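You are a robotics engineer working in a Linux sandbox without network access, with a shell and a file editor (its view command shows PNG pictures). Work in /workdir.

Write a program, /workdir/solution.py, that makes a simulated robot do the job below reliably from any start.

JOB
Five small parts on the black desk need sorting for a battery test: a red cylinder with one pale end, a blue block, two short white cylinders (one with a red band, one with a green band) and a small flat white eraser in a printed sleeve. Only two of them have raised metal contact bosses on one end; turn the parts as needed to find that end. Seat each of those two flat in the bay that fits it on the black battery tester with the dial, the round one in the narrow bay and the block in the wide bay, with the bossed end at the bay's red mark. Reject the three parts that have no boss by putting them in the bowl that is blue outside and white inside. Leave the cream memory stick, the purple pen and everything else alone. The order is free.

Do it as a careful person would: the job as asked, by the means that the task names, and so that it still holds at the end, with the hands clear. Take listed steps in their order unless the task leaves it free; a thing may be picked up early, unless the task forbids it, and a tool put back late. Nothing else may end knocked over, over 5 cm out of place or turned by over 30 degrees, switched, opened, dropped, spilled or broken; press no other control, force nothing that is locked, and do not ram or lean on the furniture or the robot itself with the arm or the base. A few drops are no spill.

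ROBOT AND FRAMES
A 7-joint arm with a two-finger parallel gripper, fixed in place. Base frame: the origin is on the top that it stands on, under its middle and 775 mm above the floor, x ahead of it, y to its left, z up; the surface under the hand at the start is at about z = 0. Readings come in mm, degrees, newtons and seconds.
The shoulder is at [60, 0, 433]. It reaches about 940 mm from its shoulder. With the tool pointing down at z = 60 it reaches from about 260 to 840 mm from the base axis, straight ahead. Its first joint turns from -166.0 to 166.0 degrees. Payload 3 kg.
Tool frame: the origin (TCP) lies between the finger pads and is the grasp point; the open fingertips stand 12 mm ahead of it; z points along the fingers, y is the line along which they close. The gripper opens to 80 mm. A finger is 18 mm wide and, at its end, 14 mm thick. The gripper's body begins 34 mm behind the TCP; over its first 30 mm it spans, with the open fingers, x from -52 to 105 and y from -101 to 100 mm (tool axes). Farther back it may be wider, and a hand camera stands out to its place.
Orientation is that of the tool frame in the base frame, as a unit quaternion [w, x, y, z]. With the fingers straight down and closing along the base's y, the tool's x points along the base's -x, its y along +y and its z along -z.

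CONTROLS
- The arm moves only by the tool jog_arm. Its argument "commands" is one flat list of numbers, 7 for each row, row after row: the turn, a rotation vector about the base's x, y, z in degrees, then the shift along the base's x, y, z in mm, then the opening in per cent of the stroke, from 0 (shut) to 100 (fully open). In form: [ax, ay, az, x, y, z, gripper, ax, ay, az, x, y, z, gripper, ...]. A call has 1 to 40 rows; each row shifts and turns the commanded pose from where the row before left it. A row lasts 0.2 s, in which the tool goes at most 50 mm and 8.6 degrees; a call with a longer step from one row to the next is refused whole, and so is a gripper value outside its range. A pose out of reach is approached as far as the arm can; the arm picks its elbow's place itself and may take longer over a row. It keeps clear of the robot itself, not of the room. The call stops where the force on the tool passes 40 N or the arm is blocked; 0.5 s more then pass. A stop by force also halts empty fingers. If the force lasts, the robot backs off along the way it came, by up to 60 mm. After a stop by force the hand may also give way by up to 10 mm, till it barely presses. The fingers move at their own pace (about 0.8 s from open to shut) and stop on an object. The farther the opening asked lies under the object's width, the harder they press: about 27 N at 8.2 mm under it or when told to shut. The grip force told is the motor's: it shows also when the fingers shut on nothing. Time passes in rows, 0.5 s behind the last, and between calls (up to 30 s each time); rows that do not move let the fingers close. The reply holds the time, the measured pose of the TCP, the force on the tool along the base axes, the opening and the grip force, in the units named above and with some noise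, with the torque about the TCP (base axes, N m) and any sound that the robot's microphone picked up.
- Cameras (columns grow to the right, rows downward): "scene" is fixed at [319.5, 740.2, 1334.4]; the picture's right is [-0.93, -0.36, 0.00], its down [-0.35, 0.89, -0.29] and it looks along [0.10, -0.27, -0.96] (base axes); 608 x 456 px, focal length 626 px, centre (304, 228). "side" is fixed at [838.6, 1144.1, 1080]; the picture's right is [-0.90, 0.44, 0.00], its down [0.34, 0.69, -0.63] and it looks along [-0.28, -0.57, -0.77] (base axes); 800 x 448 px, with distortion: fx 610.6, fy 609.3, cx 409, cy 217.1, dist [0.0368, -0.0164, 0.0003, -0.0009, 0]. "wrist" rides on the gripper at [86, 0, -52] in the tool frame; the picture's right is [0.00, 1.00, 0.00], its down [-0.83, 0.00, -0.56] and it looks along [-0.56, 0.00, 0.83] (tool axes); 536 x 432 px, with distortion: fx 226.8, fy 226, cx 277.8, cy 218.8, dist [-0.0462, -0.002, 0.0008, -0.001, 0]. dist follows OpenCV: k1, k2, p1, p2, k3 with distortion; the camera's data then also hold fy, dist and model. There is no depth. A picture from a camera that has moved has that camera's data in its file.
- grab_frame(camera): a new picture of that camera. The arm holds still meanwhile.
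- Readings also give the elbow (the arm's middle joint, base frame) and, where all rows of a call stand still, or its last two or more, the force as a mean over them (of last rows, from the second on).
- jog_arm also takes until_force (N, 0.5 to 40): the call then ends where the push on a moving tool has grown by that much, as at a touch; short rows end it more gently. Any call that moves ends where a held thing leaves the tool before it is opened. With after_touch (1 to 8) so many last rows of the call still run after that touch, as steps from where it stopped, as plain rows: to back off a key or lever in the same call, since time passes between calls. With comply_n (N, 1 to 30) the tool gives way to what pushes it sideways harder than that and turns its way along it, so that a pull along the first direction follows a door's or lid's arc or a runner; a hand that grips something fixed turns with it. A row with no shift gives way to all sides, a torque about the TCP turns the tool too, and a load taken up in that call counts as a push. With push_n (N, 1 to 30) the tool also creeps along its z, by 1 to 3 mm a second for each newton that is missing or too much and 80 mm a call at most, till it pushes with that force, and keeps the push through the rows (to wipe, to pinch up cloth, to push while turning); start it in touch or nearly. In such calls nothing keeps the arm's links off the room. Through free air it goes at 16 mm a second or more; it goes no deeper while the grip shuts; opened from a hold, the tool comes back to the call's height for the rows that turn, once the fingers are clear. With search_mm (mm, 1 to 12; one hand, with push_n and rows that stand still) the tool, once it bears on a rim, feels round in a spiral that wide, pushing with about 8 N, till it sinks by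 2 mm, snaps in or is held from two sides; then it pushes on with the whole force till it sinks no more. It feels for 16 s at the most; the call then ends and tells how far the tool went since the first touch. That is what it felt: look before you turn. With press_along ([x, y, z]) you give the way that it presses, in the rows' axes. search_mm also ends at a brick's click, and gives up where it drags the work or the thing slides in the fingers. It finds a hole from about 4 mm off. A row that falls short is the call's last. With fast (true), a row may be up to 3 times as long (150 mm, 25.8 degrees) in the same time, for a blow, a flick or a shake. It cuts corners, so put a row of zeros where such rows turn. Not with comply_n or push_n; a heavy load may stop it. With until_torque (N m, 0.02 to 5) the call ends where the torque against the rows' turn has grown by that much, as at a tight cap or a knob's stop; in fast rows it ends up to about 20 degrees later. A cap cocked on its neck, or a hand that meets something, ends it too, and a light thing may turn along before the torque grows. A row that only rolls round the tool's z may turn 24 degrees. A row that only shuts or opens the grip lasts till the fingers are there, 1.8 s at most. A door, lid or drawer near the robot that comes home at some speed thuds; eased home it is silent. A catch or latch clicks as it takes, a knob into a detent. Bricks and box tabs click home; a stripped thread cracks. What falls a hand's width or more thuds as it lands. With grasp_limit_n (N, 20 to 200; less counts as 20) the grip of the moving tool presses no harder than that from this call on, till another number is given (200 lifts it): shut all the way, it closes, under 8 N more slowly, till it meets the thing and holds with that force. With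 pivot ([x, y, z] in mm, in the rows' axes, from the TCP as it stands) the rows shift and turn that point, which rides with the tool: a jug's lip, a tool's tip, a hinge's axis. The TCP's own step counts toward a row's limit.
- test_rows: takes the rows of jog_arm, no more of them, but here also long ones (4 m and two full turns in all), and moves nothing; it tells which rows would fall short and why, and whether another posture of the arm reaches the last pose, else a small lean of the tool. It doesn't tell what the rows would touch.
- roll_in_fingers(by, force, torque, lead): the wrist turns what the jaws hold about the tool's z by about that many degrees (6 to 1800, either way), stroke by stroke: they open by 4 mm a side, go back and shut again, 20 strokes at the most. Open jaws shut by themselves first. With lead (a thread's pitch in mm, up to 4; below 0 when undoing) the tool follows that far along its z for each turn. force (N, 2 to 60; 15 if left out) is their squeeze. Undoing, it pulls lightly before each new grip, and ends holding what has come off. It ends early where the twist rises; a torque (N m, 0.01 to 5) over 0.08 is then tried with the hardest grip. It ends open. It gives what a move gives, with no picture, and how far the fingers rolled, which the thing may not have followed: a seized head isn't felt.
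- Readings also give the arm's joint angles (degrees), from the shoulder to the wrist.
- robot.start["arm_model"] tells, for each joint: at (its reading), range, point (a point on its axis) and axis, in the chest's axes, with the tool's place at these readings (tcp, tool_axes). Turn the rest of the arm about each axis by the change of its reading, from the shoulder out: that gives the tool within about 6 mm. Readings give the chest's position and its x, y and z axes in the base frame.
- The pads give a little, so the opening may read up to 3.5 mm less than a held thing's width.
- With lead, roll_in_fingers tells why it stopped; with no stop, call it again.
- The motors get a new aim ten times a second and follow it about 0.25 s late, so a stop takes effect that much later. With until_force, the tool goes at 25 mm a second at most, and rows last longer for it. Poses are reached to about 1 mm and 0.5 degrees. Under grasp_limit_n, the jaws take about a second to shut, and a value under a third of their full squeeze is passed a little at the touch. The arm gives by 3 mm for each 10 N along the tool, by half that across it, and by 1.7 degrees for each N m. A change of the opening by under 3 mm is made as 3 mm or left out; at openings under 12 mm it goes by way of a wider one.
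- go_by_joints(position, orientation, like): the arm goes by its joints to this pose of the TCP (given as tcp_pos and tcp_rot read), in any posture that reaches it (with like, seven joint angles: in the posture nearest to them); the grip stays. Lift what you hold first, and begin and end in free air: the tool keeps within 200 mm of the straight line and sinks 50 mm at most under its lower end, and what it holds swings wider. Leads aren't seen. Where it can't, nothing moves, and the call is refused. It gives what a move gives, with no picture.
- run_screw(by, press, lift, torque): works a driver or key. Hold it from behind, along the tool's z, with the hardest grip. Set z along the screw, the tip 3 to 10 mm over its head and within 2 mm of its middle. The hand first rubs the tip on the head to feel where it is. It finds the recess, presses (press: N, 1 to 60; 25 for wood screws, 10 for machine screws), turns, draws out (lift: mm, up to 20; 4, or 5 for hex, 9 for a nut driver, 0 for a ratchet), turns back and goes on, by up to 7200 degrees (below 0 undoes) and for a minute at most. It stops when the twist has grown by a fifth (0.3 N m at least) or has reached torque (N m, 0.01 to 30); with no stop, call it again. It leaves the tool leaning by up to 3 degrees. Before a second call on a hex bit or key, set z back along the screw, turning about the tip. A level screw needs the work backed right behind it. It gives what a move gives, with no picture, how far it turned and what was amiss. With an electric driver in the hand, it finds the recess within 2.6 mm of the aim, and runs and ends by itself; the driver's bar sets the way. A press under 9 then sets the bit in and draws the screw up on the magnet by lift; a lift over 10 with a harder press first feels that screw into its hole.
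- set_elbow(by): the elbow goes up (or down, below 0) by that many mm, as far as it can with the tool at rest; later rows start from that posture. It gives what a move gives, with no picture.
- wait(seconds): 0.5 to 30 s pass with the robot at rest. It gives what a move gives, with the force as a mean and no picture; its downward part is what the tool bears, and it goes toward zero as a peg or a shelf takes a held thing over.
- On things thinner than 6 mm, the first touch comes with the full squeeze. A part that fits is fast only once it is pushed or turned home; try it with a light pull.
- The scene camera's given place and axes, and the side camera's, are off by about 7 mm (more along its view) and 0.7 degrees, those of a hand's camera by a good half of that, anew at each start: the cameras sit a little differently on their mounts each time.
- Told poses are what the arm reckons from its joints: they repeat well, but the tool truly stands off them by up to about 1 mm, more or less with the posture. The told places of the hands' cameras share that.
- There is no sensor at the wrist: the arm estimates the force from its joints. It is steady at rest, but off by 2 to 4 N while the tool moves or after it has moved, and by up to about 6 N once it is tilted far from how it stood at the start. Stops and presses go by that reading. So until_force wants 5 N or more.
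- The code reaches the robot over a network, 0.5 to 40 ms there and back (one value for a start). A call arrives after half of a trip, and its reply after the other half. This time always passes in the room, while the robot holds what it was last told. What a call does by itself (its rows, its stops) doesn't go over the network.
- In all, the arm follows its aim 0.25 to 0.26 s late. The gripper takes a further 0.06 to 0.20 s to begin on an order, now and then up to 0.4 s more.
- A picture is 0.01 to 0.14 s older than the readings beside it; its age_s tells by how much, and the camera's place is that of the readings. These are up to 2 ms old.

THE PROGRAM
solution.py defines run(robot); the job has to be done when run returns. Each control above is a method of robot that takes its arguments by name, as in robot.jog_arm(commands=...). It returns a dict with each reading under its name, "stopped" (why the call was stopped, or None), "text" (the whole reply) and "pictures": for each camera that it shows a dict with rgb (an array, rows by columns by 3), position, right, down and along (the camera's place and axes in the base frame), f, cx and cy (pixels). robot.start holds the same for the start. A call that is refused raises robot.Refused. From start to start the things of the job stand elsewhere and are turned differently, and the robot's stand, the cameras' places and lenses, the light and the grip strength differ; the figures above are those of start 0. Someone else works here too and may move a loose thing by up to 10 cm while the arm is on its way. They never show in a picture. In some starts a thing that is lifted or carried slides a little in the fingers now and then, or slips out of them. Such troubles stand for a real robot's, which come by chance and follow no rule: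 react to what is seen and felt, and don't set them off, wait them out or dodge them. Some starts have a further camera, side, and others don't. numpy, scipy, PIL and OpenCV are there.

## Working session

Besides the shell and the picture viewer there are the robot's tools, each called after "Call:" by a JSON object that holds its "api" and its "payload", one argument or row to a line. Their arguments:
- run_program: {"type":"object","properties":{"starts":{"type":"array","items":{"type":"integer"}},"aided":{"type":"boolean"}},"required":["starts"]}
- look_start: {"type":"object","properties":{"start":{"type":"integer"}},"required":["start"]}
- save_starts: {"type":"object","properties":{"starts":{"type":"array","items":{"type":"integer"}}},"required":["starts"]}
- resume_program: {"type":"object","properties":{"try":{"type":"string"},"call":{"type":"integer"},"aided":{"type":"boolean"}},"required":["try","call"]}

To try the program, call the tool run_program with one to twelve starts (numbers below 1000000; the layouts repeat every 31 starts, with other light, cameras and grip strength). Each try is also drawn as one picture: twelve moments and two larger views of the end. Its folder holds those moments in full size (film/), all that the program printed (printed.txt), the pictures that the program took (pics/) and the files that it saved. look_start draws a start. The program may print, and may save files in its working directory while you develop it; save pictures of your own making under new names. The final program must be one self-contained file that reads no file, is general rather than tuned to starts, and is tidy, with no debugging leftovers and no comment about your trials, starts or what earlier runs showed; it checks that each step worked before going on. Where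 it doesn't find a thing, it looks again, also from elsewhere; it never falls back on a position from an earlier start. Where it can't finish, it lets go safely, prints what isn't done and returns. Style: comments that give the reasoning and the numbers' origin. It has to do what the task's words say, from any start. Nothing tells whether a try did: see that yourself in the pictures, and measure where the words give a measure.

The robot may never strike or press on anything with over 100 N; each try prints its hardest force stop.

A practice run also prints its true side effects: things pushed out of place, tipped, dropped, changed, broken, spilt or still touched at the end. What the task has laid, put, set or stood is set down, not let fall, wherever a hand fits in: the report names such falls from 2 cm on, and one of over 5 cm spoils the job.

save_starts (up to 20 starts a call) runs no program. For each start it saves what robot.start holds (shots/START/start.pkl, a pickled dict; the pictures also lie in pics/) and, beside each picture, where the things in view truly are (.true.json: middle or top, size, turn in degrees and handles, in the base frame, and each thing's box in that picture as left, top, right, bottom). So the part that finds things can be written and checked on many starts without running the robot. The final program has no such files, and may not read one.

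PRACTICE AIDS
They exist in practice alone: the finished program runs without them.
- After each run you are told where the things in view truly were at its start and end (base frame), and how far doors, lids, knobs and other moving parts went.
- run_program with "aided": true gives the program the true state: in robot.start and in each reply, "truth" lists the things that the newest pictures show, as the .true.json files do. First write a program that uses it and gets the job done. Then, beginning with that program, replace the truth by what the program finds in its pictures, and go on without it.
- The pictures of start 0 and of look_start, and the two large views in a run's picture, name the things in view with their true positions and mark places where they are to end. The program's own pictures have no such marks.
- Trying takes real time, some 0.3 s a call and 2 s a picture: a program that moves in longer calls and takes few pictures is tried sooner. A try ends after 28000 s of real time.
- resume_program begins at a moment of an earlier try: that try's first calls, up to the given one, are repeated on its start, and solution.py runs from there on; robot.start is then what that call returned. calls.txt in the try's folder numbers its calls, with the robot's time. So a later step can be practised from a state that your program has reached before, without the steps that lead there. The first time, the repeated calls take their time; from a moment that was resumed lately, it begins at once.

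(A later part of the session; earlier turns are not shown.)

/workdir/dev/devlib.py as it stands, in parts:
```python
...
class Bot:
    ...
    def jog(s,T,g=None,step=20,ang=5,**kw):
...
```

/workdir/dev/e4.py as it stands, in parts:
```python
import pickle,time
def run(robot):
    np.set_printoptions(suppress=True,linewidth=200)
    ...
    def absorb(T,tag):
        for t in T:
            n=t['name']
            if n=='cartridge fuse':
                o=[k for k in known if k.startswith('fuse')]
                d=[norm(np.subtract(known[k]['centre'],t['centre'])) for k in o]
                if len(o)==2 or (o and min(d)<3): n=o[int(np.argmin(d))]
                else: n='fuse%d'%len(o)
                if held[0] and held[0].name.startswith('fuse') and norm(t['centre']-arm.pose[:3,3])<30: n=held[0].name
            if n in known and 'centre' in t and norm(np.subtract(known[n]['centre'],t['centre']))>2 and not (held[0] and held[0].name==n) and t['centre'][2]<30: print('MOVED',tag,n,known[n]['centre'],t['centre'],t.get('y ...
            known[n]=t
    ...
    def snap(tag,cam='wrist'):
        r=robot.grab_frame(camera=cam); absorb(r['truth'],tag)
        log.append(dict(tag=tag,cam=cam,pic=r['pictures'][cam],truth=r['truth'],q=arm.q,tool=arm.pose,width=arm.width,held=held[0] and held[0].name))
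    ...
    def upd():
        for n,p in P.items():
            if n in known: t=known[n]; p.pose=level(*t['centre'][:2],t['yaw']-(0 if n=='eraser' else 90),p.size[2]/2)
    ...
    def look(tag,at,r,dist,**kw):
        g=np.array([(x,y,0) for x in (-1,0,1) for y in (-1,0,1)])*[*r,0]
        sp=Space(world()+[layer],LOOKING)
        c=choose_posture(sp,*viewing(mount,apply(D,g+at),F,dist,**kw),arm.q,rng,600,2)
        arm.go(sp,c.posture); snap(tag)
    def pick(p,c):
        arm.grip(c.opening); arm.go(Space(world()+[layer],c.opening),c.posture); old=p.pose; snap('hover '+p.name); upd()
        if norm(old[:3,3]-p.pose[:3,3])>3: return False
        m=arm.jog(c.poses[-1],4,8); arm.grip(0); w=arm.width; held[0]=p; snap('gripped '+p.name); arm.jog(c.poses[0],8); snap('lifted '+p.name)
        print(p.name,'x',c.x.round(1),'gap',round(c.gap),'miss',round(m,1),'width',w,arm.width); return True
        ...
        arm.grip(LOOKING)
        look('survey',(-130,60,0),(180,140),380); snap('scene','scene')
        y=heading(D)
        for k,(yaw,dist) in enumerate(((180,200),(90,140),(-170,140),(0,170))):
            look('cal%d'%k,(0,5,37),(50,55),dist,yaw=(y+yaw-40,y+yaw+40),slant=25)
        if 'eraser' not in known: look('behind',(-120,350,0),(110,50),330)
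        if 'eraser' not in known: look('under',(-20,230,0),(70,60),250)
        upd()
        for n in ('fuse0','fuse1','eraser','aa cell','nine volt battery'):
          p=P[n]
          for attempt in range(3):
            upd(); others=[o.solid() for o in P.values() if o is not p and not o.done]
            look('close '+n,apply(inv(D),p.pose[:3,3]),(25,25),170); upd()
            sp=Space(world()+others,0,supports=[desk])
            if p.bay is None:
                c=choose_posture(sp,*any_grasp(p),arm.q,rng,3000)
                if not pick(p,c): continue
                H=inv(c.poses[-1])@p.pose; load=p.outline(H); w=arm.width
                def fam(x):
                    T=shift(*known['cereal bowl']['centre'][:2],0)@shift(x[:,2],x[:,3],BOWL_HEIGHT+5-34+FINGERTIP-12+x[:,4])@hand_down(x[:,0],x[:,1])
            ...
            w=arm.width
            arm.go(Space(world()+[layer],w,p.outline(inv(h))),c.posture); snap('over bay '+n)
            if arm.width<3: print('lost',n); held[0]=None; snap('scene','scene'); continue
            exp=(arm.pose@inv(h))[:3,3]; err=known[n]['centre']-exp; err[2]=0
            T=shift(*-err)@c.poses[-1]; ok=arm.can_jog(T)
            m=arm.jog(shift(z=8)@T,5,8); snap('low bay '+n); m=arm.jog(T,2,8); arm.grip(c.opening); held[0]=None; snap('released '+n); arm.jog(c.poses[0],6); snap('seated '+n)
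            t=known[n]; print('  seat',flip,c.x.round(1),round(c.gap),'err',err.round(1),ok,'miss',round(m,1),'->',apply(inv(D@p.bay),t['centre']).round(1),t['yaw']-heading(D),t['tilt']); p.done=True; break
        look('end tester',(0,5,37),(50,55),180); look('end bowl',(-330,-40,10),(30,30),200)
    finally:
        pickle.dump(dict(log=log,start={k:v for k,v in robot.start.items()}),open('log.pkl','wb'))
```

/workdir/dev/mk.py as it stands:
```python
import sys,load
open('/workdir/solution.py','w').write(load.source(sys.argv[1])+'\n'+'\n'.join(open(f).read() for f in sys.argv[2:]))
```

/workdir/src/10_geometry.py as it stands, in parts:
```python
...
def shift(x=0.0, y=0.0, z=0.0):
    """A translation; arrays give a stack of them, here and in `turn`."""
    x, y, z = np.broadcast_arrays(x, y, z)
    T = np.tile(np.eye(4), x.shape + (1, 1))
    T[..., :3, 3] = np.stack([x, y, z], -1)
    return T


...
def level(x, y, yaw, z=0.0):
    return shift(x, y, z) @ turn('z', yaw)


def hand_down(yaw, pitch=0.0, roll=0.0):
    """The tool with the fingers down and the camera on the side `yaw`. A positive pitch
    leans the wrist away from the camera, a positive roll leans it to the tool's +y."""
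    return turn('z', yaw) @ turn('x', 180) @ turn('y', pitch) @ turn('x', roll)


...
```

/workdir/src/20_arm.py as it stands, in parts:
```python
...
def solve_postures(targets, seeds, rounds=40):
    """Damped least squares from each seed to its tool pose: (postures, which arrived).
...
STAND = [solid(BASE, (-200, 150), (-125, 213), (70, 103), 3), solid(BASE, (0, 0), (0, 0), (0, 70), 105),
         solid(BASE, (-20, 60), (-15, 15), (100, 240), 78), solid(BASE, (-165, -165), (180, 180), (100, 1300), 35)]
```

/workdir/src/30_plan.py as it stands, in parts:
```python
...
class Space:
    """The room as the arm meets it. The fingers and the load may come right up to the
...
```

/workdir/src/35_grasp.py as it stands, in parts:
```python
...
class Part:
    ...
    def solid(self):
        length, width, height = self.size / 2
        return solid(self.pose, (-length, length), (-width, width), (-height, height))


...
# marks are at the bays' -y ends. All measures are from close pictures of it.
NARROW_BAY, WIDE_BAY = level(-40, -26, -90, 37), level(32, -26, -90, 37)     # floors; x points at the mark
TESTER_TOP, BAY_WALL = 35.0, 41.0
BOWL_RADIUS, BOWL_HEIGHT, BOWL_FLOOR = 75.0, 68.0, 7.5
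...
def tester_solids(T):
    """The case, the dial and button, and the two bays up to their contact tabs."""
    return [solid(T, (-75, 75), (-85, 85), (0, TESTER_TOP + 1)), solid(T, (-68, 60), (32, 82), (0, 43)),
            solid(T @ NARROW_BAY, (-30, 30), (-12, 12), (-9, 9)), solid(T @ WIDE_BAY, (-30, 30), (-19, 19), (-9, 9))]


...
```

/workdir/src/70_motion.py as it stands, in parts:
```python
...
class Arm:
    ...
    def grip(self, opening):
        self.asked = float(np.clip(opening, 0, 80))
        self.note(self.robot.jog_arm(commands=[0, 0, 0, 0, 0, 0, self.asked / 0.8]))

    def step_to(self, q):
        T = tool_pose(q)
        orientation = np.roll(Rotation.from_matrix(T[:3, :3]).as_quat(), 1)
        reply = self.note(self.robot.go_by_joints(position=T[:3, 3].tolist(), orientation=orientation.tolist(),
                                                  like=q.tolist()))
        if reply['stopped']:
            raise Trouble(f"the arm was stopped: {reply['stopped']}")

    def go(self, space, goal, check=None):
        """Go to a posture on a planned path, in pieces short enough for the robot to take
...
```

```bash
cd /workdir; python3 - <<'E'
s=open('src/35_grasp.py').read()
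s=s.replace("level(-40, -26, -90, 37), level(32, -26, -90, 37)","level(-40, -26, -90, 39), level(32, -26, -90, 39)").replace("TESTER_TOP, BAY_WALL = 35.0, 41.0","TESTER_TOP, BAY_WALL = 34.0, 42.0")
s=s.replace("(-30, 30), (-12, 12), (-9, 9)), solid(T @ WIDE_BAY, (-30, 30), (-19, 19), (-9, 9))]","(-30, 30), (-12, 12), (-7, 7)), solid(T @ WIDE_BAY, (-30, 30), (-19, 19), (-7, 7))]")
open('src/35_grasp.py','w').write(s)
s=open('dev/e4.py').read()
s=s.replace("import pickle,time\n","import pickle,time,builtins\ndef print(*a):\n    with open('notes.txt','a') as f: builtins.print(*a,file=f)\n")
s=s.replace("if n in known and 'centre' in t and","if n in known and 'centre' in t and not (n.startswith('fuse') and t['centre'][2]>9) and n not in ('sticky note',) and")
s=s.replace("""                if len(o)==2 or""","""                if t['centre'][2]>9 and not (held[0] and held[0].name.startswith('fuse') and norm(t['centre']-arm.pose[:3,3])<30): continue
                if len(o)==2 or""")
s=s.replace("arm.go(sp,c.posture); snap(tag)","arm.go(sp,c.posture); snap(tag); c.gap<20 and print('  view gap',tag,round(c.gap))")
s=s.replace("        m=arm.jog(c.poses[-1],4,8); arm.grip(0)","        if c.gap<4: print('NO GRASP',p.name,c.x.round(1),c.gap); p.done=True; return False\n        m=arm.jog(c.poses[-1],4,8); arm.grip(0)")
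s=s.replace("            upd(); others=","            if p.done: break\n            upd(); others=")
s=s.replace("    finally:\n","    except Exception as e:\n        import traceback; print(traceback.format_exc()[-400:])\n    finally:\n")
s=s.replace("        upd()\n        for n in","        if 'eraser' not in known: look('under2',(-150,230,0),(100,60),250)\n        upd()\n        for n in")
open('dev/e4.py','w').write(s)
E
cd dev; python3 mk.py 70 devlib.py e4.py
```

```text
(no output)
```

Call:
{"api": "run_program", "payload": {
  "starts": [33,47,43,59,54,60,45,44,62,39],
  "aided": true
}}

```text
start 33: the program ran to its end; ended at 8 s after 10 calls; force stops 0; side effects: none; picture: runs/013_start33/film.png
truly, at the start (base frame, mm): aa cell middle [353.0, -314.0, 7.0], turned -65.0 degrees; tester cell bay top [231.0, -222.0, 37.0], turned 135.0 degrees; nine volt battery middle [251.0, -354.0, 9.0], turned -25.0 degrees; tester nine volt bay top [180.0, -171.0, 37.0], turned 135.0 degrees; cartridge fuse middle [325.0, -383.0, 5.0], turned 135.0 degrees; cereal bowl middle [445.0, -417.0, 34.0], turned 135.0 degrees; cartridge fuse middle [340.0, -230.0, 5.0], turned 155.0 degrees; eraser middle [21.0, -367.0, 4.0], turned -174.0 degrees
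truly, at the end (base frame, mm): aa cell middle [353.0, -314.0, 7.0], turned -65.0 degrees; tester cell bay top [231.0, -222.0, 37.0], turned 135.0 degrees; nine volt battery middle [251.0, -354.0, 9.0], turned -25.0 degrees; tester nine volt bay top [180.0, -171.0, 37.0], turned 135.0 degrees; cartridge fuse middle [325.0, -383.0, 5.0], turned 135.0 degrees; cereal bowl middle [445.0, -417.0, 34.0], turned 135.0 degrees; cartridge fuse middle [340.0, -230.0, 5.0], turned 155.0 degrees; eraser middle [21.0, -367.0, 4.0], turned -174.0 degrees; computer power button middle [6.0, -390.0, 239.0], slid to -0.0 (shut 0.0, open 3.0); battery tester button middle [113.0, -215.0, 38.0], slid to -0.0 (shut 0.0, open 3.0); battery tester middle [184.0, -212.0, 23.0], turned 135.0 degrees; sticky note middle [62.0, -428.0, 69.0], turned 135.0 degrees; camera record button middle [-31.0, -239.0, 45.0], slid to -0.0 (shut 0.0, open 3.0); sticky note middle [117.0, -484.0, 70.0], turned 135.0 degrees; pocket camera middle [-18.0, -244.0, 21.0], turned 141.0 degrees; pen middle [248.0, -441.0, 5.0], turned 141.0 degrees
truly, parts that move: computer power button slides from 0 (shut) to 3 (open) mm: -0 at the start, -0 to -0 on the way, -0 at the end; battery tester button slides from 0 (shut) to 3 (open) mm: -0 at the start, -0 to -0 on the way, -0 at the end; camera record button slides from 0 (shut) to 3 (open) mm: -0 at the start, -0 to -0 on the way, -0 at the end

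start 47: the program ran to its end; ended at 7 s after 10 calls; force stops 0; side effects: none; picture: runs/013_start47/film.png
truly, at the start (base frame, mm): aa cell middle [353.0, -314.0, 7.0], turned -65.0 degrees; tester cell bay top [231.0, -222.0, 37.0], turned 135.0 degrees; nine volt battery middle [251.0, -354.0, 9.0], turned -25.0 degrees; tester nine volt bay top [180.0, -171.0, 37.0], turned 135.0 degrees; cartridge fuse middle [325.0, -383.0, 5.0], turned 135.0 degrees; cereal bowl middle [445.0, -417.0, 34.0], turned 135.0 degrees; cartridge fuse middle [340.0, -230.0, 5.0], turned 155.0 degrees; eraser middle [10.0, -318.0, 4.0], turned -173.0 degrees
truly, at the end (base frame, mm): aa cell middle [353.0, -314.0, 7.0], turned -65.0 degrees; tester cell bay top [231.0, -222.0, 37.0], turned 135.0 degrees; nine volt battery middle [251.0, -354.0, 9.0], turned -25.0 degrees; tester nine volt bay top [180.0, -171.0, 37.0], turned 135.0 degrees; cartridge fuse middle [325.0, -383.0, 5.0], turned 135.0 degrees; cereal bowl middle [445.0, -417.0, 34.0], turned 135.0 degrees; cartridge fuse middle [340.0, -230.0, 5.0], turned 155.0 degrees; eraser middle [10.0, -318.0, 4.0], turned -173.0 degrees; battery tester button middle [113.0, -215.0, 38.0], slid to -0.0 (shut 0.0, open 3.0); battery tester middle [184.0, -212.0, 23.0], turned 135.0 degrees; sticky note middle [62.0, -428.0, 69.0], turned 135.0 degrees; camera record button middle [-31.0, -239.0, 45.0], slid to -0.0 (shut 0.0, open 3.0); sticky note middle [117.0, -484.0, 70.0], turned 135.0 degrees; pocket camera middle [-18.0, -244.0, 21.0], turned 141.0 degrees; pen middle [248.0, -441.0, 5.0], turned 141.0 degrees; sticky note middle [185.0, -552.0, 62.0], turned 135.0 degrees
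truly, parts that move: computer power button slides from 0 (shut) to 3 (open) mm: -0 at the start, -0 to -0 on the way, -0 at the end; battery tester button slides from 0 (shut) to 3 (open) mm: -0 at the start, -0 to -0 on the way, -0 at the end; camera record button slides from 0 (shut) to 3 (open) mm: -0 at the start, -0 to -0 on the way, -0 at the end

start 43: the program ran to its end; ended at 165 s after 120 calls; force stops 0; side effects: none; picture: runs/013_start43/film.png
truly, at the start (base frame, mm): aa cell middle [314.0, 353.0, 7.0], turned 25.0 degrees; tester cell bay top [222.0, 231.0, 37.0], turned -135.0 degrees; nine volt battery middle [354.0, 252.0, 9.0], turned 65.0 degrees; tester nine volt bay top [171.0, 180.0, 37.0], turned -135.0 degrees; cartridge fuse middle [382.0, 325.0, 5.0], turned -135.0 degrees; cereal bowl middle [417.0, 446.0, 34.0], turned -135.0 degrees; cartridge fuse middle [230.0, 340.0, 5.0], turned -115.0 degrees; eraser middle [426.0, -6.0, 4.0], turned 4.0 degrees; computer power button middle [390.0, 6.0, 239.0], slid to -0.0 (shut 0.0, open 3.0); sticky note middle [552.0, 185.0, 62.0], turned -135.0 degrees; sticky note middle [484.0, 118.0, 70.0], turned -135.0 degrees; sticky note middle [428.0, 62.0, 69.0], turned -135.0 degrees; pen middle [441.0, 248.0, 5.0], turned -129.0 degrees; white charging cord middle [521.0, 247.0, 2.0]; sticky note middle [672.0, 306.0, 62.0], turned -135.0 degrees; battery tester middle [212.0, 184.0, 23.0], turned -135.0 degrees
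truly, at the end (base frame, mm): aa cell middle [225.0, 230.0, 46.0], turned -135.0 degrees; tester cell bay top [222.0, 231.0, 37.0], turned -135.0 degrees; nine volt battery middle [172.0, 180.0, 48.0], turned -136.0 degrees; tester nine volt bay top [171.0, 180.0, 37.0], turned -135.0 degrees; cartridge fuse middle [407.0, 424.0, 13.0], turned 65.0 degrees; cereal bowl middle [417.0, 446.0, 34.0], turned -135.0 degrees; cartridge fuse middle [412.0, 435.0, 18.0], turned 158.0 degrees; eraser middle [426.0, -6.0, 4.0], turned 4.0 degrees; pen middle [441.0, 248.0, 5.0], turned -129.0 degrees; battery tester needle middle [266.0, 174.0, 37.0], turned to -0.0 degrees (shut 0.0, open 76.0); middle desk drawer middle [463.0, 409.0, -89.0], slid to 0.0 (shut 0.0, open 312.0); battery tester middle [212.0, 184.0, 23.0], turned -135.0 degrees; white charging cord middle [521.0, 247.0, 2.0]; sticky note middle [552.0, 185.0, 62.0], turned -135.0 degrees; sticky note middle [484.0, 118.0, 70.0], turned -135.0 degrees; battery tester button middle [215.0, 113.0, 38.0], slid to -0.0 (shut 0.0, open 3.0)
truly, parts that move: computer power button slides from 0 (shut) to 3 (open) mm: -0 at the start, -0 to -0 on the way, -0 at the end; battery tester button slides from 0 (shut) to 3 (open) mm: -0 at the start, -0 to -0 on the way, -0 at the end; camera record button slides from 0 (shut) to 3 (open) mm: -0 at the start, -0 to -0 on the way, -0 at the end; battery tester needle turns from 0 (shut) to 76 (open) degrees: -0 at the start, -0 to -0 on the way, -0 at the end; right desk drawer slides from 0 (shut) to 312 (open) mm: 0 at the start, 0 to 0 on the way, 0 at the end; middle desk drawer slides from 0 (shut) to 312 (open) mm: 0 at the start, 0 to 0 on the way, 0 at the end

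start 59: the program ran to its end; ended at 174 s after 130 calls; force stops 0; side effects: none; picture: runs/013_start59/film.png
truly, at the start (base frame, mm): aa cell middle [314.0, 353.0, 7.0], turned 25.0 degrees; tester cell bay top [222.0, 231.0, 37.0], turned -135.0 degrees; nine volt battery middle [354.0, 252.0, 9.0], turned 65.0 degrees; tester nine volt bay top [171.0, 180.0, 37.0], turned -135.0 degrees; cartridge fuse middle [382.0, 325.0, 5.0], turned -135.0 degrees; cereal bowl middle [417.0, 446.0, 34.0], turned -135.0 degrees; cartridge fuse middle [230.0, 340.0, 5.0], turned -115.0 degrees; eraser middle [425.0, -2.0, 4.0], turned -104.0 degrees; battery tester middle [212.0, 184.0, 23.0], turned -135.0 degrees; battery tester button middle [215.0, 113.0, 38.0], slid to -0.0 (shut 0.0, open 3.0); computer power button middle [390.0, 6.0, 239.0], slid to -0.0 (shut 0.0, open 3.0); pen middle [441.0, 248.0, 5.0], turned -129.0 degrees; sticky note middle [484.0, 118.0, 70.0], turned -135.0 degrees; sticky note middle [428.0, 62.0, 69.0], turned -135.0 degrees; sticky note middle [552.0, 185.0, 62.0], turned -135.0 degrees; white charging cord middle [521.0, 247.0, 2.0]
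truly, at the end (base frame, mm): aa cell middle [225.0, 230.0, 46.0], turned -134.0 degrees; tester cell bay top [222.0, 231.0, 37.0], turned -135.0 degrees; nine volt battery middle [171.0, 179.0, 48.0], turned -137.0 degrees; tester nine volt bay top [171.0, 180.0, 37.0], turned -135.0 degrees; cartridge fuse middle [402.0, 426.0, 13.0], turned 53.0 degrees; cereal bowl middle [417.0, 446.0, 34.0], turned -135.0 degrees; cartridge fuse middle [430.0, 434.0, 13.0], turned -5.0 degrees; eraser middle [411.0, 455.0, 15.0], turned 47.0 degrees; pen middle [441.0, 248.0, 5.0], turned -129.0 degrees; white charging cord middle [521.0, 247.0, 2.0]; sticky note middle [552.0, 185.0, 62.0], turned -135.0 degrees; middle desk drawer middle [463.0, 409.0, -89.0], slid to 0.0 (shut 0.0, open 312.0); sticky note middle [484.0, 118.0, 70.0], turned -135.0 degrees; battery tester middle [212.0, 184.0, 23.0], turned -135.0 degrees; sticky note middle [672.0, 306.0, 62.0], turned -135.0 degrees; battery tester button middle [215.0, 113.0, 38.0], slid to -0.0 (shut 0.0, open 3.0)
truly, parts that move: battery tester button slides from 0 (shut) to 3 (open) mm: -0 at the start, -0 to -0 on the way, -0 at the end; computer power button slides from 0 (shut) to 3 (open) mm: -0 at the start, -0 to -0 on the way, -0 at the end; camera record button slides from 0 (shut) to 3 (open) mm: -0 at the start, -0 to -0 on the way, -0 at the end; battery tester needle turns from 0 (shut) to 76 (open) degrees: -0 at the start, -0 to -0 on the way, -0 at the end; middle desk drawer slides from 0 (shut) to 312 (open) mm: 0 at the start, 0 to 0 on the way, 0 at the end; piano a sharp one key slides from 0 (shut) to 9 (open) mm: -0 at the start, -0 to -0 on the way, -0 at the end; piano a one key slides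 from 0 (shut) to 9 (open) mm: -0 at the start, -0 to -0 on the way, -0 at the end; piano c sharp two key slides from 0 (shut) to 9 (open) mm: -0 at the start, -0 to -0 on the way, -0 at the end

start 54: the program ran to its end; ended at 6 s after 9 calls; force stops 0; side effects: none; picture: runs/013_start54/film.png
truly, at the start (base frame, mm): aa cell middle [353.0, -314.0, 7.0], turned -65.0 degrees; tester cell bay top [231.0, -222.0, 37.0], turned 135.0 degrees; nine volt battery middle [251.0, -354.0, 9.0], turned -25.0 degrees; tester nine volt bay top [180.0, -171.0, 37.0], turned 135.0 degrees; cartridge fuse middle [325.0, -383.0, 5.0], turned 135.0 degrees; cereal bowl middle [445.0, -417.0, 34.0], turned 135.0 degrees; cartridge fuse middle [340.0, -230.0, 5.0], turned 155.0 degrees; eraser middle [72.0, -386.0, 4.0], turned 25.0 degrees
truly, at the end (base frame, mm): aa cell middle [353.0, -314.0, 7.0], turned -65.0 degrees; tester cell bay top [231.0, -222.0, 37.0], turned 135.0 degrees; nine volt battery middle [251.0, -354.0, 9.0], turned -25.0 degrees; tester nine volt bay top [180.0, -171.0, 37.0], turned 135.0 degrees; cartridge fuse middle [325.0, -383.0, 5.0], turned 135.0 degrees; cereal bowl middle [445.0, -417.0, 34.0], turned 135.0 degrees; cartridge fuse middle [340.0, -230.0, 5.0], turned 155.0 degrees; eraser middle [72.0, -386.0, 4.0], turned 25.0 degrees; battery tester button middle [113.0, -215.0, 38.0], slid to -0.0 (shut 0.0, open 3.0); battery tester middle [184.0, -212.0, 23.0], turned 135.0 degrees; sticky note middle [62.0, -428.0, 69.0], turned 135.0 degrees; camera record button middle [-31.0, -239.0, 45.0], slid to -0.0 (shut 0.0, open 3.0); sticky note middle [117.0, -484.0, 70.0], turned 135.0 degrees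; pocket camera middle [-18.0, -244.0, 21.0], turned 141.0 degrees; pen middle [248.0, -441.0, 5.0], turned 141.0 degrees; sticky note middle [185.0, -552.0, 62.0], turned 135.0 degrees
truly, parts that move: computer power button slides from 0 (shut) to 3 (open) mm: -0 at the start, -0 to -0 on the way, -0 at the end; battery tester button slides from 0 (shut) to 3 (open) mm: -0 at the start, -0 to -0 on the way, -0 at the end; camera record button slides from 0 (shut) to 3 (open) mm: -0 at the start, -0 to -0 on the way, -0 at the end

start 60: the program ran to its end; ended at 142 s after 103 calls; force stops 0; side effects: block blue is still touched; picture: runs/013_start60/film.png
truly, at the start (base frame, mm): aa cell middle [472.0, 27.0, 7.0], turned -20.0 degrees; tester cell bay top [320.0, 6.0, 37.0], turned 180.0 degrees; nine volt battery middle [428.0, -73.0, 9.0], turned 20.0 degrees; tester nine volt bay top [248.0, 6.0, 37.0], turned 180.0 degrees; cartridge fuse middle [500.0, -41.0, 5.0], turned 180.0 degrees; cereal bowl middle [610.0, 20.0, 34.0], turned 180.0 degrees; cartridge fuse middle [404.0, 78.0, 5.0], turned -160.0 degrees; eraser middle [336.0, -217.0, 4.0], turned -65.0 degrees; battery tester middle [280.0, -20.0, 23.0], turned 180.0 degrees; pen middle [487.0, -137.0, 5.0], turned -174.0 degrees; battery tester button middle [232.0, -72.0, 38.0], slid to -0.0 (shut 0.0, open 3.0); sticky note middle [425.0, -260.0, 70.0], turned 180.0 degrees; sticky note middle [521.0, -260.0, 62.0], turned 180.0 degrees; sticky note middle [346.0, -260.0, 69.0], turned 180.0 degrees; white charging cord middle [543.0, -194.0, 2.0]
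truly, at the end (base frame, mm): aa cell middle [320.0, 6.0, 46.0], turned -180.0 degrees; tester cell bay top [320.0, 6.0, 37.0], turned 180.0 degrees; nine volt battery middle [358.0, -47.0, 68.0], turned 86.0 degrees; tester nine volt bay top [248.0, 6.0, 37.0], turned 180.0 degrees; cartridge fuse middle [587.0, 13.0, 13.0], turned 17.0 degrees; cereal bowl middle [610.0, 20.0, 34.0], turned 180.0 degrees; cartridge fuse middle [611.0, 15.0, 13.0], turned -152.0 degrees; eraser middle [625.0, 17.0, 17.0], turned 162.0 degrees; battery tester needle middle [311.0, -65.0, 37.0], turned to -0.0 degrees (shut 0.0, open 76.0); battery tester middle [280.0, -20.0, 23.0], turned 180.0 degrees; battery tester button middle [232.0, -72.0, 38.0], slid to -0.0 (shut 0.0, open 3.0); pen middle [487.0, -137.0, 5.0], turned -174.0 degrees; sticky note middle [346.0, -260.0, 69.0], turned 180.0 degrees; sticky note middle [425.0, -260.0, 70.0], turned 180.0 degrees; pocket camera middle [160.0, -186.0, 21.0], turned -174.0 degrees; white charging cord middle [543.0, -194.0, 2.0]
truly, parts that move: battery tester button slides from 0 (shut) to 3 (open) mm: -0 at the start, -0 to -0 on the way, -0 at the end; camera record button slides from 0 (shut) to 3 (open) mm: -0 at the start, -0 to -0 on the way, -0 at the end; right desk drawer slides from 0 (shut) to 312 (open) mm: 0 at the start, 0 to 0 on the way, 0 at the end; battery tester needle turns from 0 (shut) to 76 (open) degrees: -0 at the start, -0 to -0 on the way, -0 at the end; middle desk drawer slides from 0 (shut) to 312 (open) mm: 0 at the start, 0 to 0 on the way, 0 at the end

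start 45: the program ran to its end; ended at 158 s after 116 calls; force stops 0; side effects: none; picture: runs/013_start45/film.png
truly, at the start (base frame, mm): aa cell middle [472.0, 27.0, 7.0], turned -20.0 degrees; tester cell bay top [320.0, 6.0, 37.0], turned 180.0 degrees; nine volt battery middle [428.0, -73.0, 9.0], turned 20.0 degrees; tester nine volt bay top [248.0, 6.0, 37.0], turned 180.0 degrees; cartridge fuse middle [500.0, -41.0, 5.0], turned 180.0 degrees; cereal bowl middle [610.0, 20.0, 34.0], turned 180.0 degrees; cartridge fuse middle [404.0, 78.0, 5.0], turned -160.0 degrees; eraser middle [250.0, -160.0, 4.0], turned -157.0 degrees; piano a sharp one key middle [454.0, 476.0, 18.0], slid to -0.0 (shut 0.0, open 9.0); piano a one key middle [484.0, 492.0, 6.0], slid to -0.0 (shut 0.0, open 9.0); piano c sharp two key middle [420.0, 500.0, 18.0], slid to -0.0 (shut 0.0, open 9.0); piano b one key middle [466.0, 513.0, 6.0], slid to -0.0 (shut 0.0, open 9.0); piano d sharp two key middle [397.0, 516.0, 18.0], slid to -0.0 (shut 0.0, open 9.0); piano c two key middle [450.0, 522.0, 6.0], slid to -0.0 (shut 0.0, open 9.0); battery tester middle [280.0, -20.0, 23.0], turned 180.0 degrees; piano d two key middle [429.0, 537.0, 6.0], slid to -0.0 (shut 0.0, open 9.0)
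truly, at the end (base frame, mm): aa cell middle [321.0, 7.0, 46.0], turned 180.0 degrees; tester cell bay top [320.0, 6.0, 37.0], turned 180.0 degrees; nine volt battery middle [249.0, 6.0, 48.0], turned -179.0 degrees; tester nine volt bay top [248.0, 6.0, 37.0], turned 180.0 degrees; cartridge fuse middle [612.0, 16.0, 13.0], turned -131.0 degrees; cereal bowl middle [610.0, 20.0, 34.0], turned 180.0 degrees; cartridge fuse middle [628.0, 29.0, 13.0], turned -152.0 degrees; eraser middle [610.0, 19.0, 21.0], turned -15.0 degrees; pen middle [487.0, -137.0, 5.0], turned -174.0 degrees; middle desk drawer middle [616.0, -39.0, -89.0], slid to 0.0 (shut 0.0, open 312.0); battery tester middle [280.0, -20.0, 23.0], turned 180.0 degrees; white charging cord middle [543.0, -194.0, 2.0]; headphones middle [793.0, -91.0, 44.0], turned 132.0 degrees; sticky note middle [521.0, -260.0, 62.0], turned 180.0 degrees; battery tester button middle [232.0, -72.0, 38.0], slid to -0.0 (shut 0.0, open 3.0); sticky note middle [425.0, -260.0, 70.0], turned 180.0 degrees
truly, parts that move: piano a sharp one key slides from 0 (shut) to 9 (open) mm: -0 at the start, -0 to -0 on the way, -0 at the end; piano a one key slides from 0 (shut) to 9 (open) mm: -0 at the start, -0 to -0 on the way, -0 at the end; piano c sharp two key slides from 0 (shut) to 9 (open) mm: -0 at the start, -0 to -0 on the way, -0 at the end; piano b one key slides from 0 (shut) to 9 (open) mm: -0 at the start, -0 to -0 on the way, -0 at the end; piano d sharp two key slides from 0 (shut) to 9 (open) mm: -0 at the start, -0 to -0 on the way, -0 at the end; piano c two key slides from 0 (shut) to 9 (open) mm: -0 at the start, -0 to -0 on the way, -0 at the end; piano d two key slides from 0 (shut) to 9 (open) mm: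 -0 at the start, -0 to -0 on the way, -0 at the end; computer power button slides from 0 (shut) to 3 (open) mm: -0 at the start, -0 to -0 on the way, -0 at the end

start 44: the program ran to its end; ended at 184 s after 134 calls; force stops 0; side effects: none; picture: runs/013_start44/film.png
truly, at the start (base frame, mm): aa cell middle [314.0, 353.0, 7.0], turned 25.0 degrees; tester cell bay top [222.0, 231.0, 37.0], turned -135.0 degrees; nine volt battery middle [354.0, 252.0, 9.0], turned 65.0 degrees; tester nine volt bay top [171.0, 180.0, 37.0], turned -135.0 degrees; cartridge fuse middle [382.0, 325.0, 5.0], turned -135.0 degrees; cereal bowl middle [417.0, 446.0, 34.0], turned -135.0 degrees; cartridge fuse middle [230.0, 340.0, 5.0], turned -115.0 degrees; eraser middle [609.0, 15.0, 4.0], turned -21.0 degrees; pen middle [441.0, 248.0, 5.0], turned -129.0 degrees; battery tester middle [212.0, 184.0, 23.0], turned -135.0 degrees; white charging cord middle [521.0, 247.0, 2.0]; sticky note middle [552.0, 185.0, 62.0], turned -135.0 degrees; headphones middle [624.0, 497.0, 44.0], turned 177.0 degrees; sticky note middle [484.0, 118.0, 70.0], turned -135.0 degrees; middle desk drawer middle [463.0, 409.0, -89.0], slid to 0.0 (shut 0.0, open 312.0); battery tester button middle [215.0, 113.0, 38.0], slid to -0.0 (shut 0.0, open 3.0)
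truly, at the end (base frame, mm): aa cell middle [225.0, 230.0, 46.0], turned -134.0 degrees; tester cell bay top [222.0, 231.0, 37.0], turned -135.0 degrees; nine volt battery middle [173.0, 179.0, 48.0], turned -135.0 degrees; tester nine volt bay top [171.0, 180.0, 37.0], turned -135.0 degrees; cartridge fuse middle [403.0, 425.0, 13.0], turned 57.0 degrees; cereal bowl middle [417.0, 446.0, 34.0], turned -135.0 degrees; cartridge fuse middle [415.0, 444.0, 13.0], turned -178.0 degrees; eraser middle [424.0, 450.0, 18.0], turned 51.0 degrees; pen middle [441.0, 248.0, 5.0], turned -129.0 degrees; battery tester middle [212.0, 184.0, 23.0], turned -135.0 degrees; white charging cord middle [521.0, 247.0, 2.0]; middle desk drawer middle [463.0, 409.0, -89.0], slid to 0.0 (shut 0.0, open 312.0); sticky note middle [552.0, 185.0, 62.0], turned -135.0 degrees; sticky note middle [484.0, 118.0, 70.0], turned -135.0 degrees; battery tester button middle [215.0, 113.0, 38.0], slid to -0.0 (shut 0.0, open 3.0); sticky note middle [428.0, 62.0, 69.0], turned -135.0 degrees
truly, parts that move: middle desk drawer slides from 0 (shut) to 312 (open) mm: 0 at the start, 0 to 0 on the way, 0 at the end; battery tester button slides from 0 (shut) to 3 (open) mm: -0 at the start, -0 to -0 on the way, -0 at the end; camera record button slides from 0 (shut) to 3 (open) mm: -0 at the start, -0 to -0 on the way, -0 at the end; battery tester needle turns from 0 (shut) to 76 (open) degrees: -0 at the start, -0 to -0 on the way, -0 at the end; interface line input button slides from 0 (shut) to 3 (open) mm: -0 at the start, -0 to -0 on the way, -0 at the end; piano a sharp one key slides from 0 (shut) to 9 (open) mm: -0 at the start, -0 to -0 on the way, -0 at the end

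start 62: the program ran to its end; ended at 31 s after 23 calls; force stops 0; side effects: fuse red is still touched; picture: runs/013_start62/film.png
truly, at the start (base frame, mm): aa cell middle [527.0, 565.0, 7.0], turned 25.0 degrees; tester cell bay top [434.0, 443.0, 37.0], turned -135.0 degrees; nine volt battery middle [566.0, 464.0, 9.0], turned 65.0 degrees; tester nine volt bay top [383.0, 392.0, 37.0], turned -135.0 degrees; cartridge fuse middle [595.0, 537.0, 5.0], turned -135.0 degrees; cereal bowl middle [629.0, 658.0, 34.0], turned -135.0 degrees; cartridge fuse middle [442.0, 553.0, 5.0], turned -115.0 degrees; eraser middle [562.0, 221.0, 4.0], turned -99.0 degrees; computer power button middle [602.0, 218.0, 239.0], slid to -0.0 (shut 0.0, open 3.0); right speaker middle [496.0, 10.0, 193.0], turned -155.0 degrees; sticky note middle [641.0, 274.0, 69.0], turned -135.0 degrees; camera record button middle [451.0, 182.0, 45.0], slid to -0.0 (shut 0.0, open 3.0); pocket camera middle [456.0, 194.0, 21.0], turned -129.0 degrees; battery tester button middle [427.0, 325.0, 38.0], slid to -0.0 (shut 0.0, open 3.0); sticky note middle [696.0, 330.0, 70.0], turned -135.0 degrees; memory stick middle [604.0, 170.0, 7.0], turned -115.0 degrees
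truly, at the end (base frame, mm): aa cell middle [527.0, 565.0, 7.0], turned 25.0 degrees; tester cell bay top [434.0, 443.0, 37.0], turned -135.0 degrees; nine volt battery middle [566.0, 464.0, 9.0], turned 65.0 degrees; tester nine volt bay top [383.0, 392.0, 37.0], turned -135.0 degrees; cartridge fuse middle [587.0, 532.0, 37.0], turned -135.0 degrees; cereal bowl middle [629.0, 658.0, 34.0], turned -135.0 degrees; cartridge fuse middle [442.0, 553.0, 5.0], turned -115.0 degrees; eraser middle [562.0, 221.0, 4.0], turned -99.0 degrees; pen middle [653.0, 460.0, 5.0], turned -129.0 degrees; white charging cord middle [733.0, 459.0, 2.0]; middle desk drawer middle [675.0, 621.0, -89.0], slid to 0.0 (shut 0.0, open 312.0); battery tester middle [424.0, 396.0, 23.0], turned -135.0 degrees; sticky note middle [764.0, 397.0, 62.0], turned -135.0 degrees; sticky note middle [696.0, 330.0, 70.0], turned -135.0 degrees; battery tester button middle [427.0, 325.0, 38.0], slid to -0.0 (shut 0.0, open 3.0); sticky note middle [641.0, 274.0, 69.0], turned -135.0 degrees
truly, parts that move: computer power button slides from 0 (shut) to 3 (open) mm: -0 at the start, -0 to -0 on the way, -0 at the end; camera record button slides from 0 (shut) to 3 (open) mm: -0 at the start, -0 to -0 on the way, -0 at the end; battery tester button slides from 0 (shut) to 3 (open) mm: -0 at the start, -0 to -0 on the way, -0 at the end; right desk drawer slides from 0 (shut) to 312 (open) mm: 0 at the start, 0 to 0 on the way, 0 at the end; battery tester needle turns from 0 (shut) to 76 (open) degrees: -0 at the start, -0 to -0 on the way, -0 at the end; middle desk drawer slides from 0 (shut) to 312 (open) mm: 0 at the start, 0 to 0 on the way, 0 at the end

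start 39: the program ran to its end; ended at 253 s after 167 calls; force stops 0; side effects: none; picture: runs/013_start39/film.png
truly, at the start (base frame, mm): aa cell middle [314.0, 353.0, 7.0], turned 25.0 degrees; tester cell bay top [222.0, 231.0, 37.0], turned -135.0 degrees; nine volt battery middle [354.0, 252.0, 9.0], turned 65.0 degrees; tester nine volt bay top [171.0, 180.0, 37.0], turned -135.0 degrees; cartridge fuse middle [382.0, 325.0, 5.0], turned -135.0 degrees; cereal bowl middle [417.0, 446.0, 34.0], turned -135.0 degrees; cartridge fuse middle [230.0, 340.0, 5.0], turned -115.0 degrees; eraser middle [589.0, 12.0, 4.0], turned 1.0 degrees; computer power button middle [390.0, 6.0, 239.0], slid to -0.0 (shut 0.0, open 3.0); pen middle [441.0, 248.0, 5.0], turned -129.0 degrees; battery tester middle [212.0, 184.0, 23.0], turned -135.0 degrees; sticky note middle [484.0, 118.0, 70.0], turned -135.0 degrees; sticky note middle [552.0, 185.0, 62.0], turned -135.0 degrees; battery tester button middle [215.0, 113.0, 38.0], slid to -0.0 (shut 0.0, open 3.0); white charging cord middle [521.0, 247.0, 2.0]; sticky note middle [428.0, 62.0, 69.0], turned -135.0 degrees
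truly, at the end (base frame, mm): aa cell middle [224.0, 231.0, 46.0], turned -133.0 degrees; tester cell bay top [222.0, 231.0, 37.0], turned -135.0 degrees; nine volt battery middle [173.0, 180.0, 48.0], turned -135.0 degrees; tester nine volt bay top [171.0, 180.0, 37.0], turned -135.0 degrees; cartridge fuse middle [400.0, 431.0, 13.0], turned 40.0 degrees; cereal bowl middle [417.0, 446.0, 34.0], turned -135.0 degrees; cartridge fuse middle [430.0, 440.0, 13.0], turned -3.0 degrees; eraser middle [412.0, 455.0, 12.0], turned 83.0 degrees; pen middle [441.0, 248.0, 5.0], turned -129.0 degrees; white charging cord middle [521.0, 247.0, 2.0]; battery tester needle middle [266.0, 174.0, 37.0], turned to -0.0 degrees (shut 0.0, open 76.0); sticky note middle [552.0, 185.0, 62.0], turned -135.0 degrees; middle desk drawer middle [463.0, 409.0, -89.0], slid to 0.0 (shut 0.0, open 312.0); sticky note middle [484.0, 118.0, 70.0], turned -135.0 degrees; battery tester middle [212.0, 184.0, 23.0], turned -135.0 degrees; sticky note middle [672.0, 306.0, 62.0], turned -135.0 degrees
truly, parts that move: computer power button slides from 0 (shut) to 3 (open) mm: -0 at the start, -0 to -0 on the way, -0 at the end; battery tester button slides from 0 (shut) to 3 (open) mm: -0 at the start, -0 to -0 on the way, -0 at the end; camera record button slides from 0 (shut) to 3 (open) mm: -0 at the start, -0 to -0 on the way, -0 at the end; right desk drawer slides from 0 (shut) to 312 (open) mm: 0 at the start, 0 to 0 on the way, 0 at the end; battery tester needle turns from 0 (shut) to 76 (open) degrees: -0 at the start, -0 to -0 on the way, -0 at the end; middle desk drawer slides from 0 (shut) to 312 (open) mm: 0 at the start, 0 to 0 on the way, 0 at the end; interface line input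 button slides from 0 (shut) to 3 (open) mm: -0 at the start, -0 to -0 on the way, -0 at the end; interface mute button slides from 0 (shut) to 3 (open) mm: -0 at the start, -0 to -0 on the way, -0 at the end
```

```bash
cd /workdir/runs; for d in 013_start*; do echo "== $d"; grep -v "^  bowl\|^fuse" $d/notes.txt | cut -c1-230 | grep -v '^ *\^\|^ *~\|File\|^$' | tail -12; cut -c1-250 $d/printed.txt | head -3; done; df -h /workdir | tail -1
```

```text
== 013_start33
DEV refused it found no way there; nothing moved [ -3. -48. -54. 167. -49.  70. -85.] [   4.  -48.  -81.  168.  -62.   64. -138.]
DEV refused it found no way there; nothing moved [ -3. -48. -54. 167. -49.  70. -85.] [   4.  -48.  -81.  168.  -62.   64. -138.]
DEV refused it found no way there; nothing moved [ -3. -48. -54. 167. -49.  70. -85.] [   4.  -48.  -81.  168.  -62.   64. -138.]
DEV refused it found no way there; nothing moved [ -3. -48. -54. 167. -49.  70. -85.] [   4.  -48.  -81.  168.  -62.   64. -138.]
(0,5,37),(50,55),dist,yaw=(y+yaw-40,y+yaw+40),slant=25)
    arm.go(sp,c.posture); snap(tag); c.gap<20 and print('  view gap',tag,round(c.gap))
    raise Trouble('no clear way found')
<run_path>.Trouble: no clear way found
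== 013_start39
MOVED hover eraser eraser [589.0, 12.0, 4.0] [560.0, -33.0, 4.0] -1.0 0
eraser x [167.7  11.4  -0.8   0.3   6.9] gap 22 miss 0.2 width 12.2 0.0
lost eraser
eraser x [-180.     9.1   -0.6    0.4    6.4] gap 22 miss 0.9 width 12.6 12.6
aa cell x [-24.5   4.1] gap 25 miss 0.6 width 12.6 12.6
  seat 180 [  9.2   5.6  10.2  13.6  -8.9 -24.7   0.6] 25 err [-2.4  2.8  0. ] True miss 0.6 -> [-1.4 -1.5  7. ] 2.0 90
nine volt battery x [6.2 9.9] gap 26 miss 1.0 width 25.2 25.2
  seat 0 [  9.2  -9.8   5.5  12.   -3.4   8.3 -11.8] 15 err [-0.6  0.3  0. ] True miss 1.0 -> [-1.4 -1.4  9. ] 0.0 90
== 013_start43
NO GRASP eraser [173.6  50.   -2.6   0.8   6.8] 3.288227081298828
aa cell x [-21.4  -0.2] gap 25 miss 1.5 width 12.6 12.6
  seat 180 [ 18.7   1.8  10.5  14.6 -10.2 -21.3   1.2] 26 err [-1.2  1.   0. ] True miss 0.3 -> [-2.8 -1.5  7. ] 0.0 90
nine volt battery x [  4.7 -10.6] gap 25 miss 0.6 width 24.8 24.8
  seat 180 [-11.8 -11.9   5.6  12.    0.8   2.9  -6.7] 16 err [ 0.6 -0.4  0. ] True miss 0.3 -> [-0.7 -0.6  9. ] -1.0 90
== 013_start44
MOVED gripped eraser computer cord [797.0, 97.0, -254.0] [803.0, 100.0, -259.0] None None
eraser x [-165.8   17.9    0.7   -0.8    6.7] gap 11 miss 1.1 width 11.8 11.8
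aa cell x [-25.1  -3.1] gap 25 miss 0.8 width 12.2 12.2
  seat 180 [ 11.8   2.7  10.6  13.5  -9.6 -25.2  -2.5] 25 err [-0.3  0.2  0. ] True miss 0.7 -> [-2.8 -1.5  7. ] 1.0 90
nine volt battery x [ 5.3 11.8] gap 25 miss 0.9 width 25.0 25.0
  seat 0 [  9.4 -10.    5.9  12.   -2.4   1.5 -11.3] 14 err [-0.2  0.5  0. ] True miss 1.1 -> [-2.1 -0.6  9. ] 0.0 90
== 013_start45
eraser x [-157.5    1.5    1.9    0.3    6.7] gap 25 miss 1.1 width 12.1 12.1
aa cell x [-22.6  -0.7] gap 25 miss 0.9 width 12.2 12.2
  seat 180 [ 15.    4.2  10.6  -0.    1.4 -22.6   0.2] 40 err [ 0.2 -1.8  0. ] True miss 0.6 -> [ 1. -1.  7.] 0.0 90
nine volt battery x [3.1 1.5] gap 27 miss 0.5 width 25.2 25.2
  seat 180 [ 6.1  0.6  7.6  9.6  0.  -4.2  4.7] 28 err [ 1.2 -0.8  0. ] True miss 0.2 -> [-0. -1.  9.] -359.0 90
== 013_start47
DEV refused it found no way there; nothing moved [  0. -49. -60. 165. -48.  71. -74.] [   5.  -49.  -82.  168.  -60.   63. -133.]
DEV refused it found no way there; nothing moved [  0. -49. -60. 165. -48.  71. -74.] [   5.  -49.  -82.  168.  -60.   63. -133.]
DEV refused it found no way there; nothing moved [  0. -49. -60. 165. -48.  71. -74.] [   5.  -49.  -82.  168.  -60.   63. -133.]
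DEV refused it found no way there; nothing moved [  0. -49. -60. 165. -48.  71. -74.] [   5.  -49.  -82.  168.  -60.   63. -133.]
(0,5,37),(50,55),dist,yaw=(y+yaw-40,y+yaw+40),slant=25)
    arm.go(sp,c.posture); snap(tag); c.gap<20 and print('  view gap',tag,round(c.gap))
    raise Trouble('no clear way found')
<run_path>.Trouble: no clear way found
== 013_start54
DEV refused it found no way there; nothing moved [ -1. -54. -57. 165. -50.  76. -82.] [   2.  -55.  -87.  168.  -65.   66. -131.]
DEV refused it found no way there; nothing moved [ -1. -54. -57. 165. -50.  76. -82.] [   2.  -55.  -87.  168.  -65.   66. -131.]
DEV refused it found no way there; nothing moved [ -1. -54. -57. 165. -50.  76. -82.] [   2.  -55.  -87.  168.  -65.   66. -131.]
DEV refused it found no way there; nothing moved [ -1. -54. -57. 165. -50.  76. -82.] [   2.  -55.  -87.  168.  -65.   66. -131.]
(0,5,37),(50,55),dist,yaw=(y+yaw-40,y+yaw+40),slant=25)
    arm.go(sp,c.posture); snap(tag); c.gap<20 and print('  view gap',tag,round(c.gap))
    raise Trouble('no clear way found')
<run_path>.Trouble: no clear way found
== 013_start59
MOVED gripped eraser memory stick [392.0, -42.0, 7.0] [391.0, -44.0, 7.0] -115.0 0
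eraser x [ 19.3 -33.2  -4.9  -0.2   5.1] gap 6 miss 1.9 width 11.8 11.8
aa cell x [-20.8  -2.3] gap 25 miss 0.6 width 12.5 12.5
  seat 180 [ 14.6   7.6  11.4  14.6 -10.3 -21.6  -0.5] 25 err [-0.1 -0.7  0. ] True miss 0.5 -> [-2.8 -1.5  7. ] 1.0 90
nine volt battery x [0.  0.1] gap 25 miss 0.7 width 24.8 24.8
  seat 0 [ 14.9 -17.4   5.1  12.    4.9  -0.1  -4.2] 24 err [-0.5  0.6  0. ] True miss 0.6 -> [-0.7  0.8  9. ] -2.0 90
== 013_start60
eraser x [ 8.6 46.6  1.9  0.1  6.8] gap 20 miss 0.9 width 12.4 12.4
aa cell x [-28.9   2.4] gap 25 miss 1.0 width 12.8 12.8
  seat 0 [ -6.9   0.8  10.8   0.3   0.5 -29.9   1.3] 40 err [0.3 0.3 0. ] True miss 0.6 -> [0. 0. 7.] -360.0 90
nine volt battery x [0.5 3.4] gap 26 miss 0.4 width 25.2 25.2
DEV refused it found no way there; nothing moved [  0.  28.   8. 158.  68.  -7. -56.] [   4.   29.   23.  168.   79.  -14. -143.]
DEV refused it found no way there; nothing moved [  0.  28.   8. 158.  68.  -7. -56.] [   4.   29.   23.  168.   79.  -14. -143.]
DEV refused it found no way there; nothing moved [  0.  28.   8. 158.  68.  -7. -56.] [   4.   29.   23.  168.   79.  -14. -143.]
DEV refused it found no way there; nothing moved [  0.  28.   8. 158.  68.  -7. -56.] [   4.   29.   23.  168.   79.  -14. -143.]
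Traceback (most recent call last):
<run_path>.Trouble: no clear way found
== 013_start62
Traceback (most recent call last):
AttributeError: 'NoneType' object has no attribute 'posture'
/dev/vda        252G  2.0G   80G   3% /
```

```bash
cd /workdir/dev; cat > e6.py <<'E'
def run(robot):
    np.set_printoptions(suppress=True,linewidth=200)
    arm=Arm(robot); arm.grip(30); sp=Space(STAND,30)
    def t(q):
        q=np.array(q,float)
        try: arm.step_to(q); return 'ok%d'%np.abs(arm.q-q).max()
        except robot.Refused: return 'NO'
    print(t([43,-30,0,150,0,60,43]))
    for base in ([43,-40,0,0,0,80,43],[43,-48,-40,0,-62,64,-38],[60,-40,-20,0,80,20,-38]):
        out=[]
        for q4 in (160,164,166,167,168,170,172):
            q=np.array(base,float); q[3]=q4; out.append(f'{q4}:{t(q)}')
        print(out)
    print(t([43,-30,0,150,0,60,43]),t([50,0,0,150,0,30,43]))
    out=[]
    for z in (100,92,88,86,84,82,80,78,76,74,72):
        q,ok=solve_postures(shift(150,270,z)@hand_down(160),arm.q[None]); out.append(f'{z+34-100}:{q[0,3]:.0f}:{t(q[0])}')
    print(out)
    t([50,0,0,150,0,30,43]); out=[]
    for j,vals in ((6,(108,112,115,118)),(5,(-20,-26,-29,-32))):
        for v in vals:
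            q=np.array([50,0,0,130,0,30,43.]); q[j]=v; out.append(f'{j}:{v}:{t(q)}')
    print(out)
E
python3 mk.py 70 devlib.py e6.py
```

```text
(no output)
```

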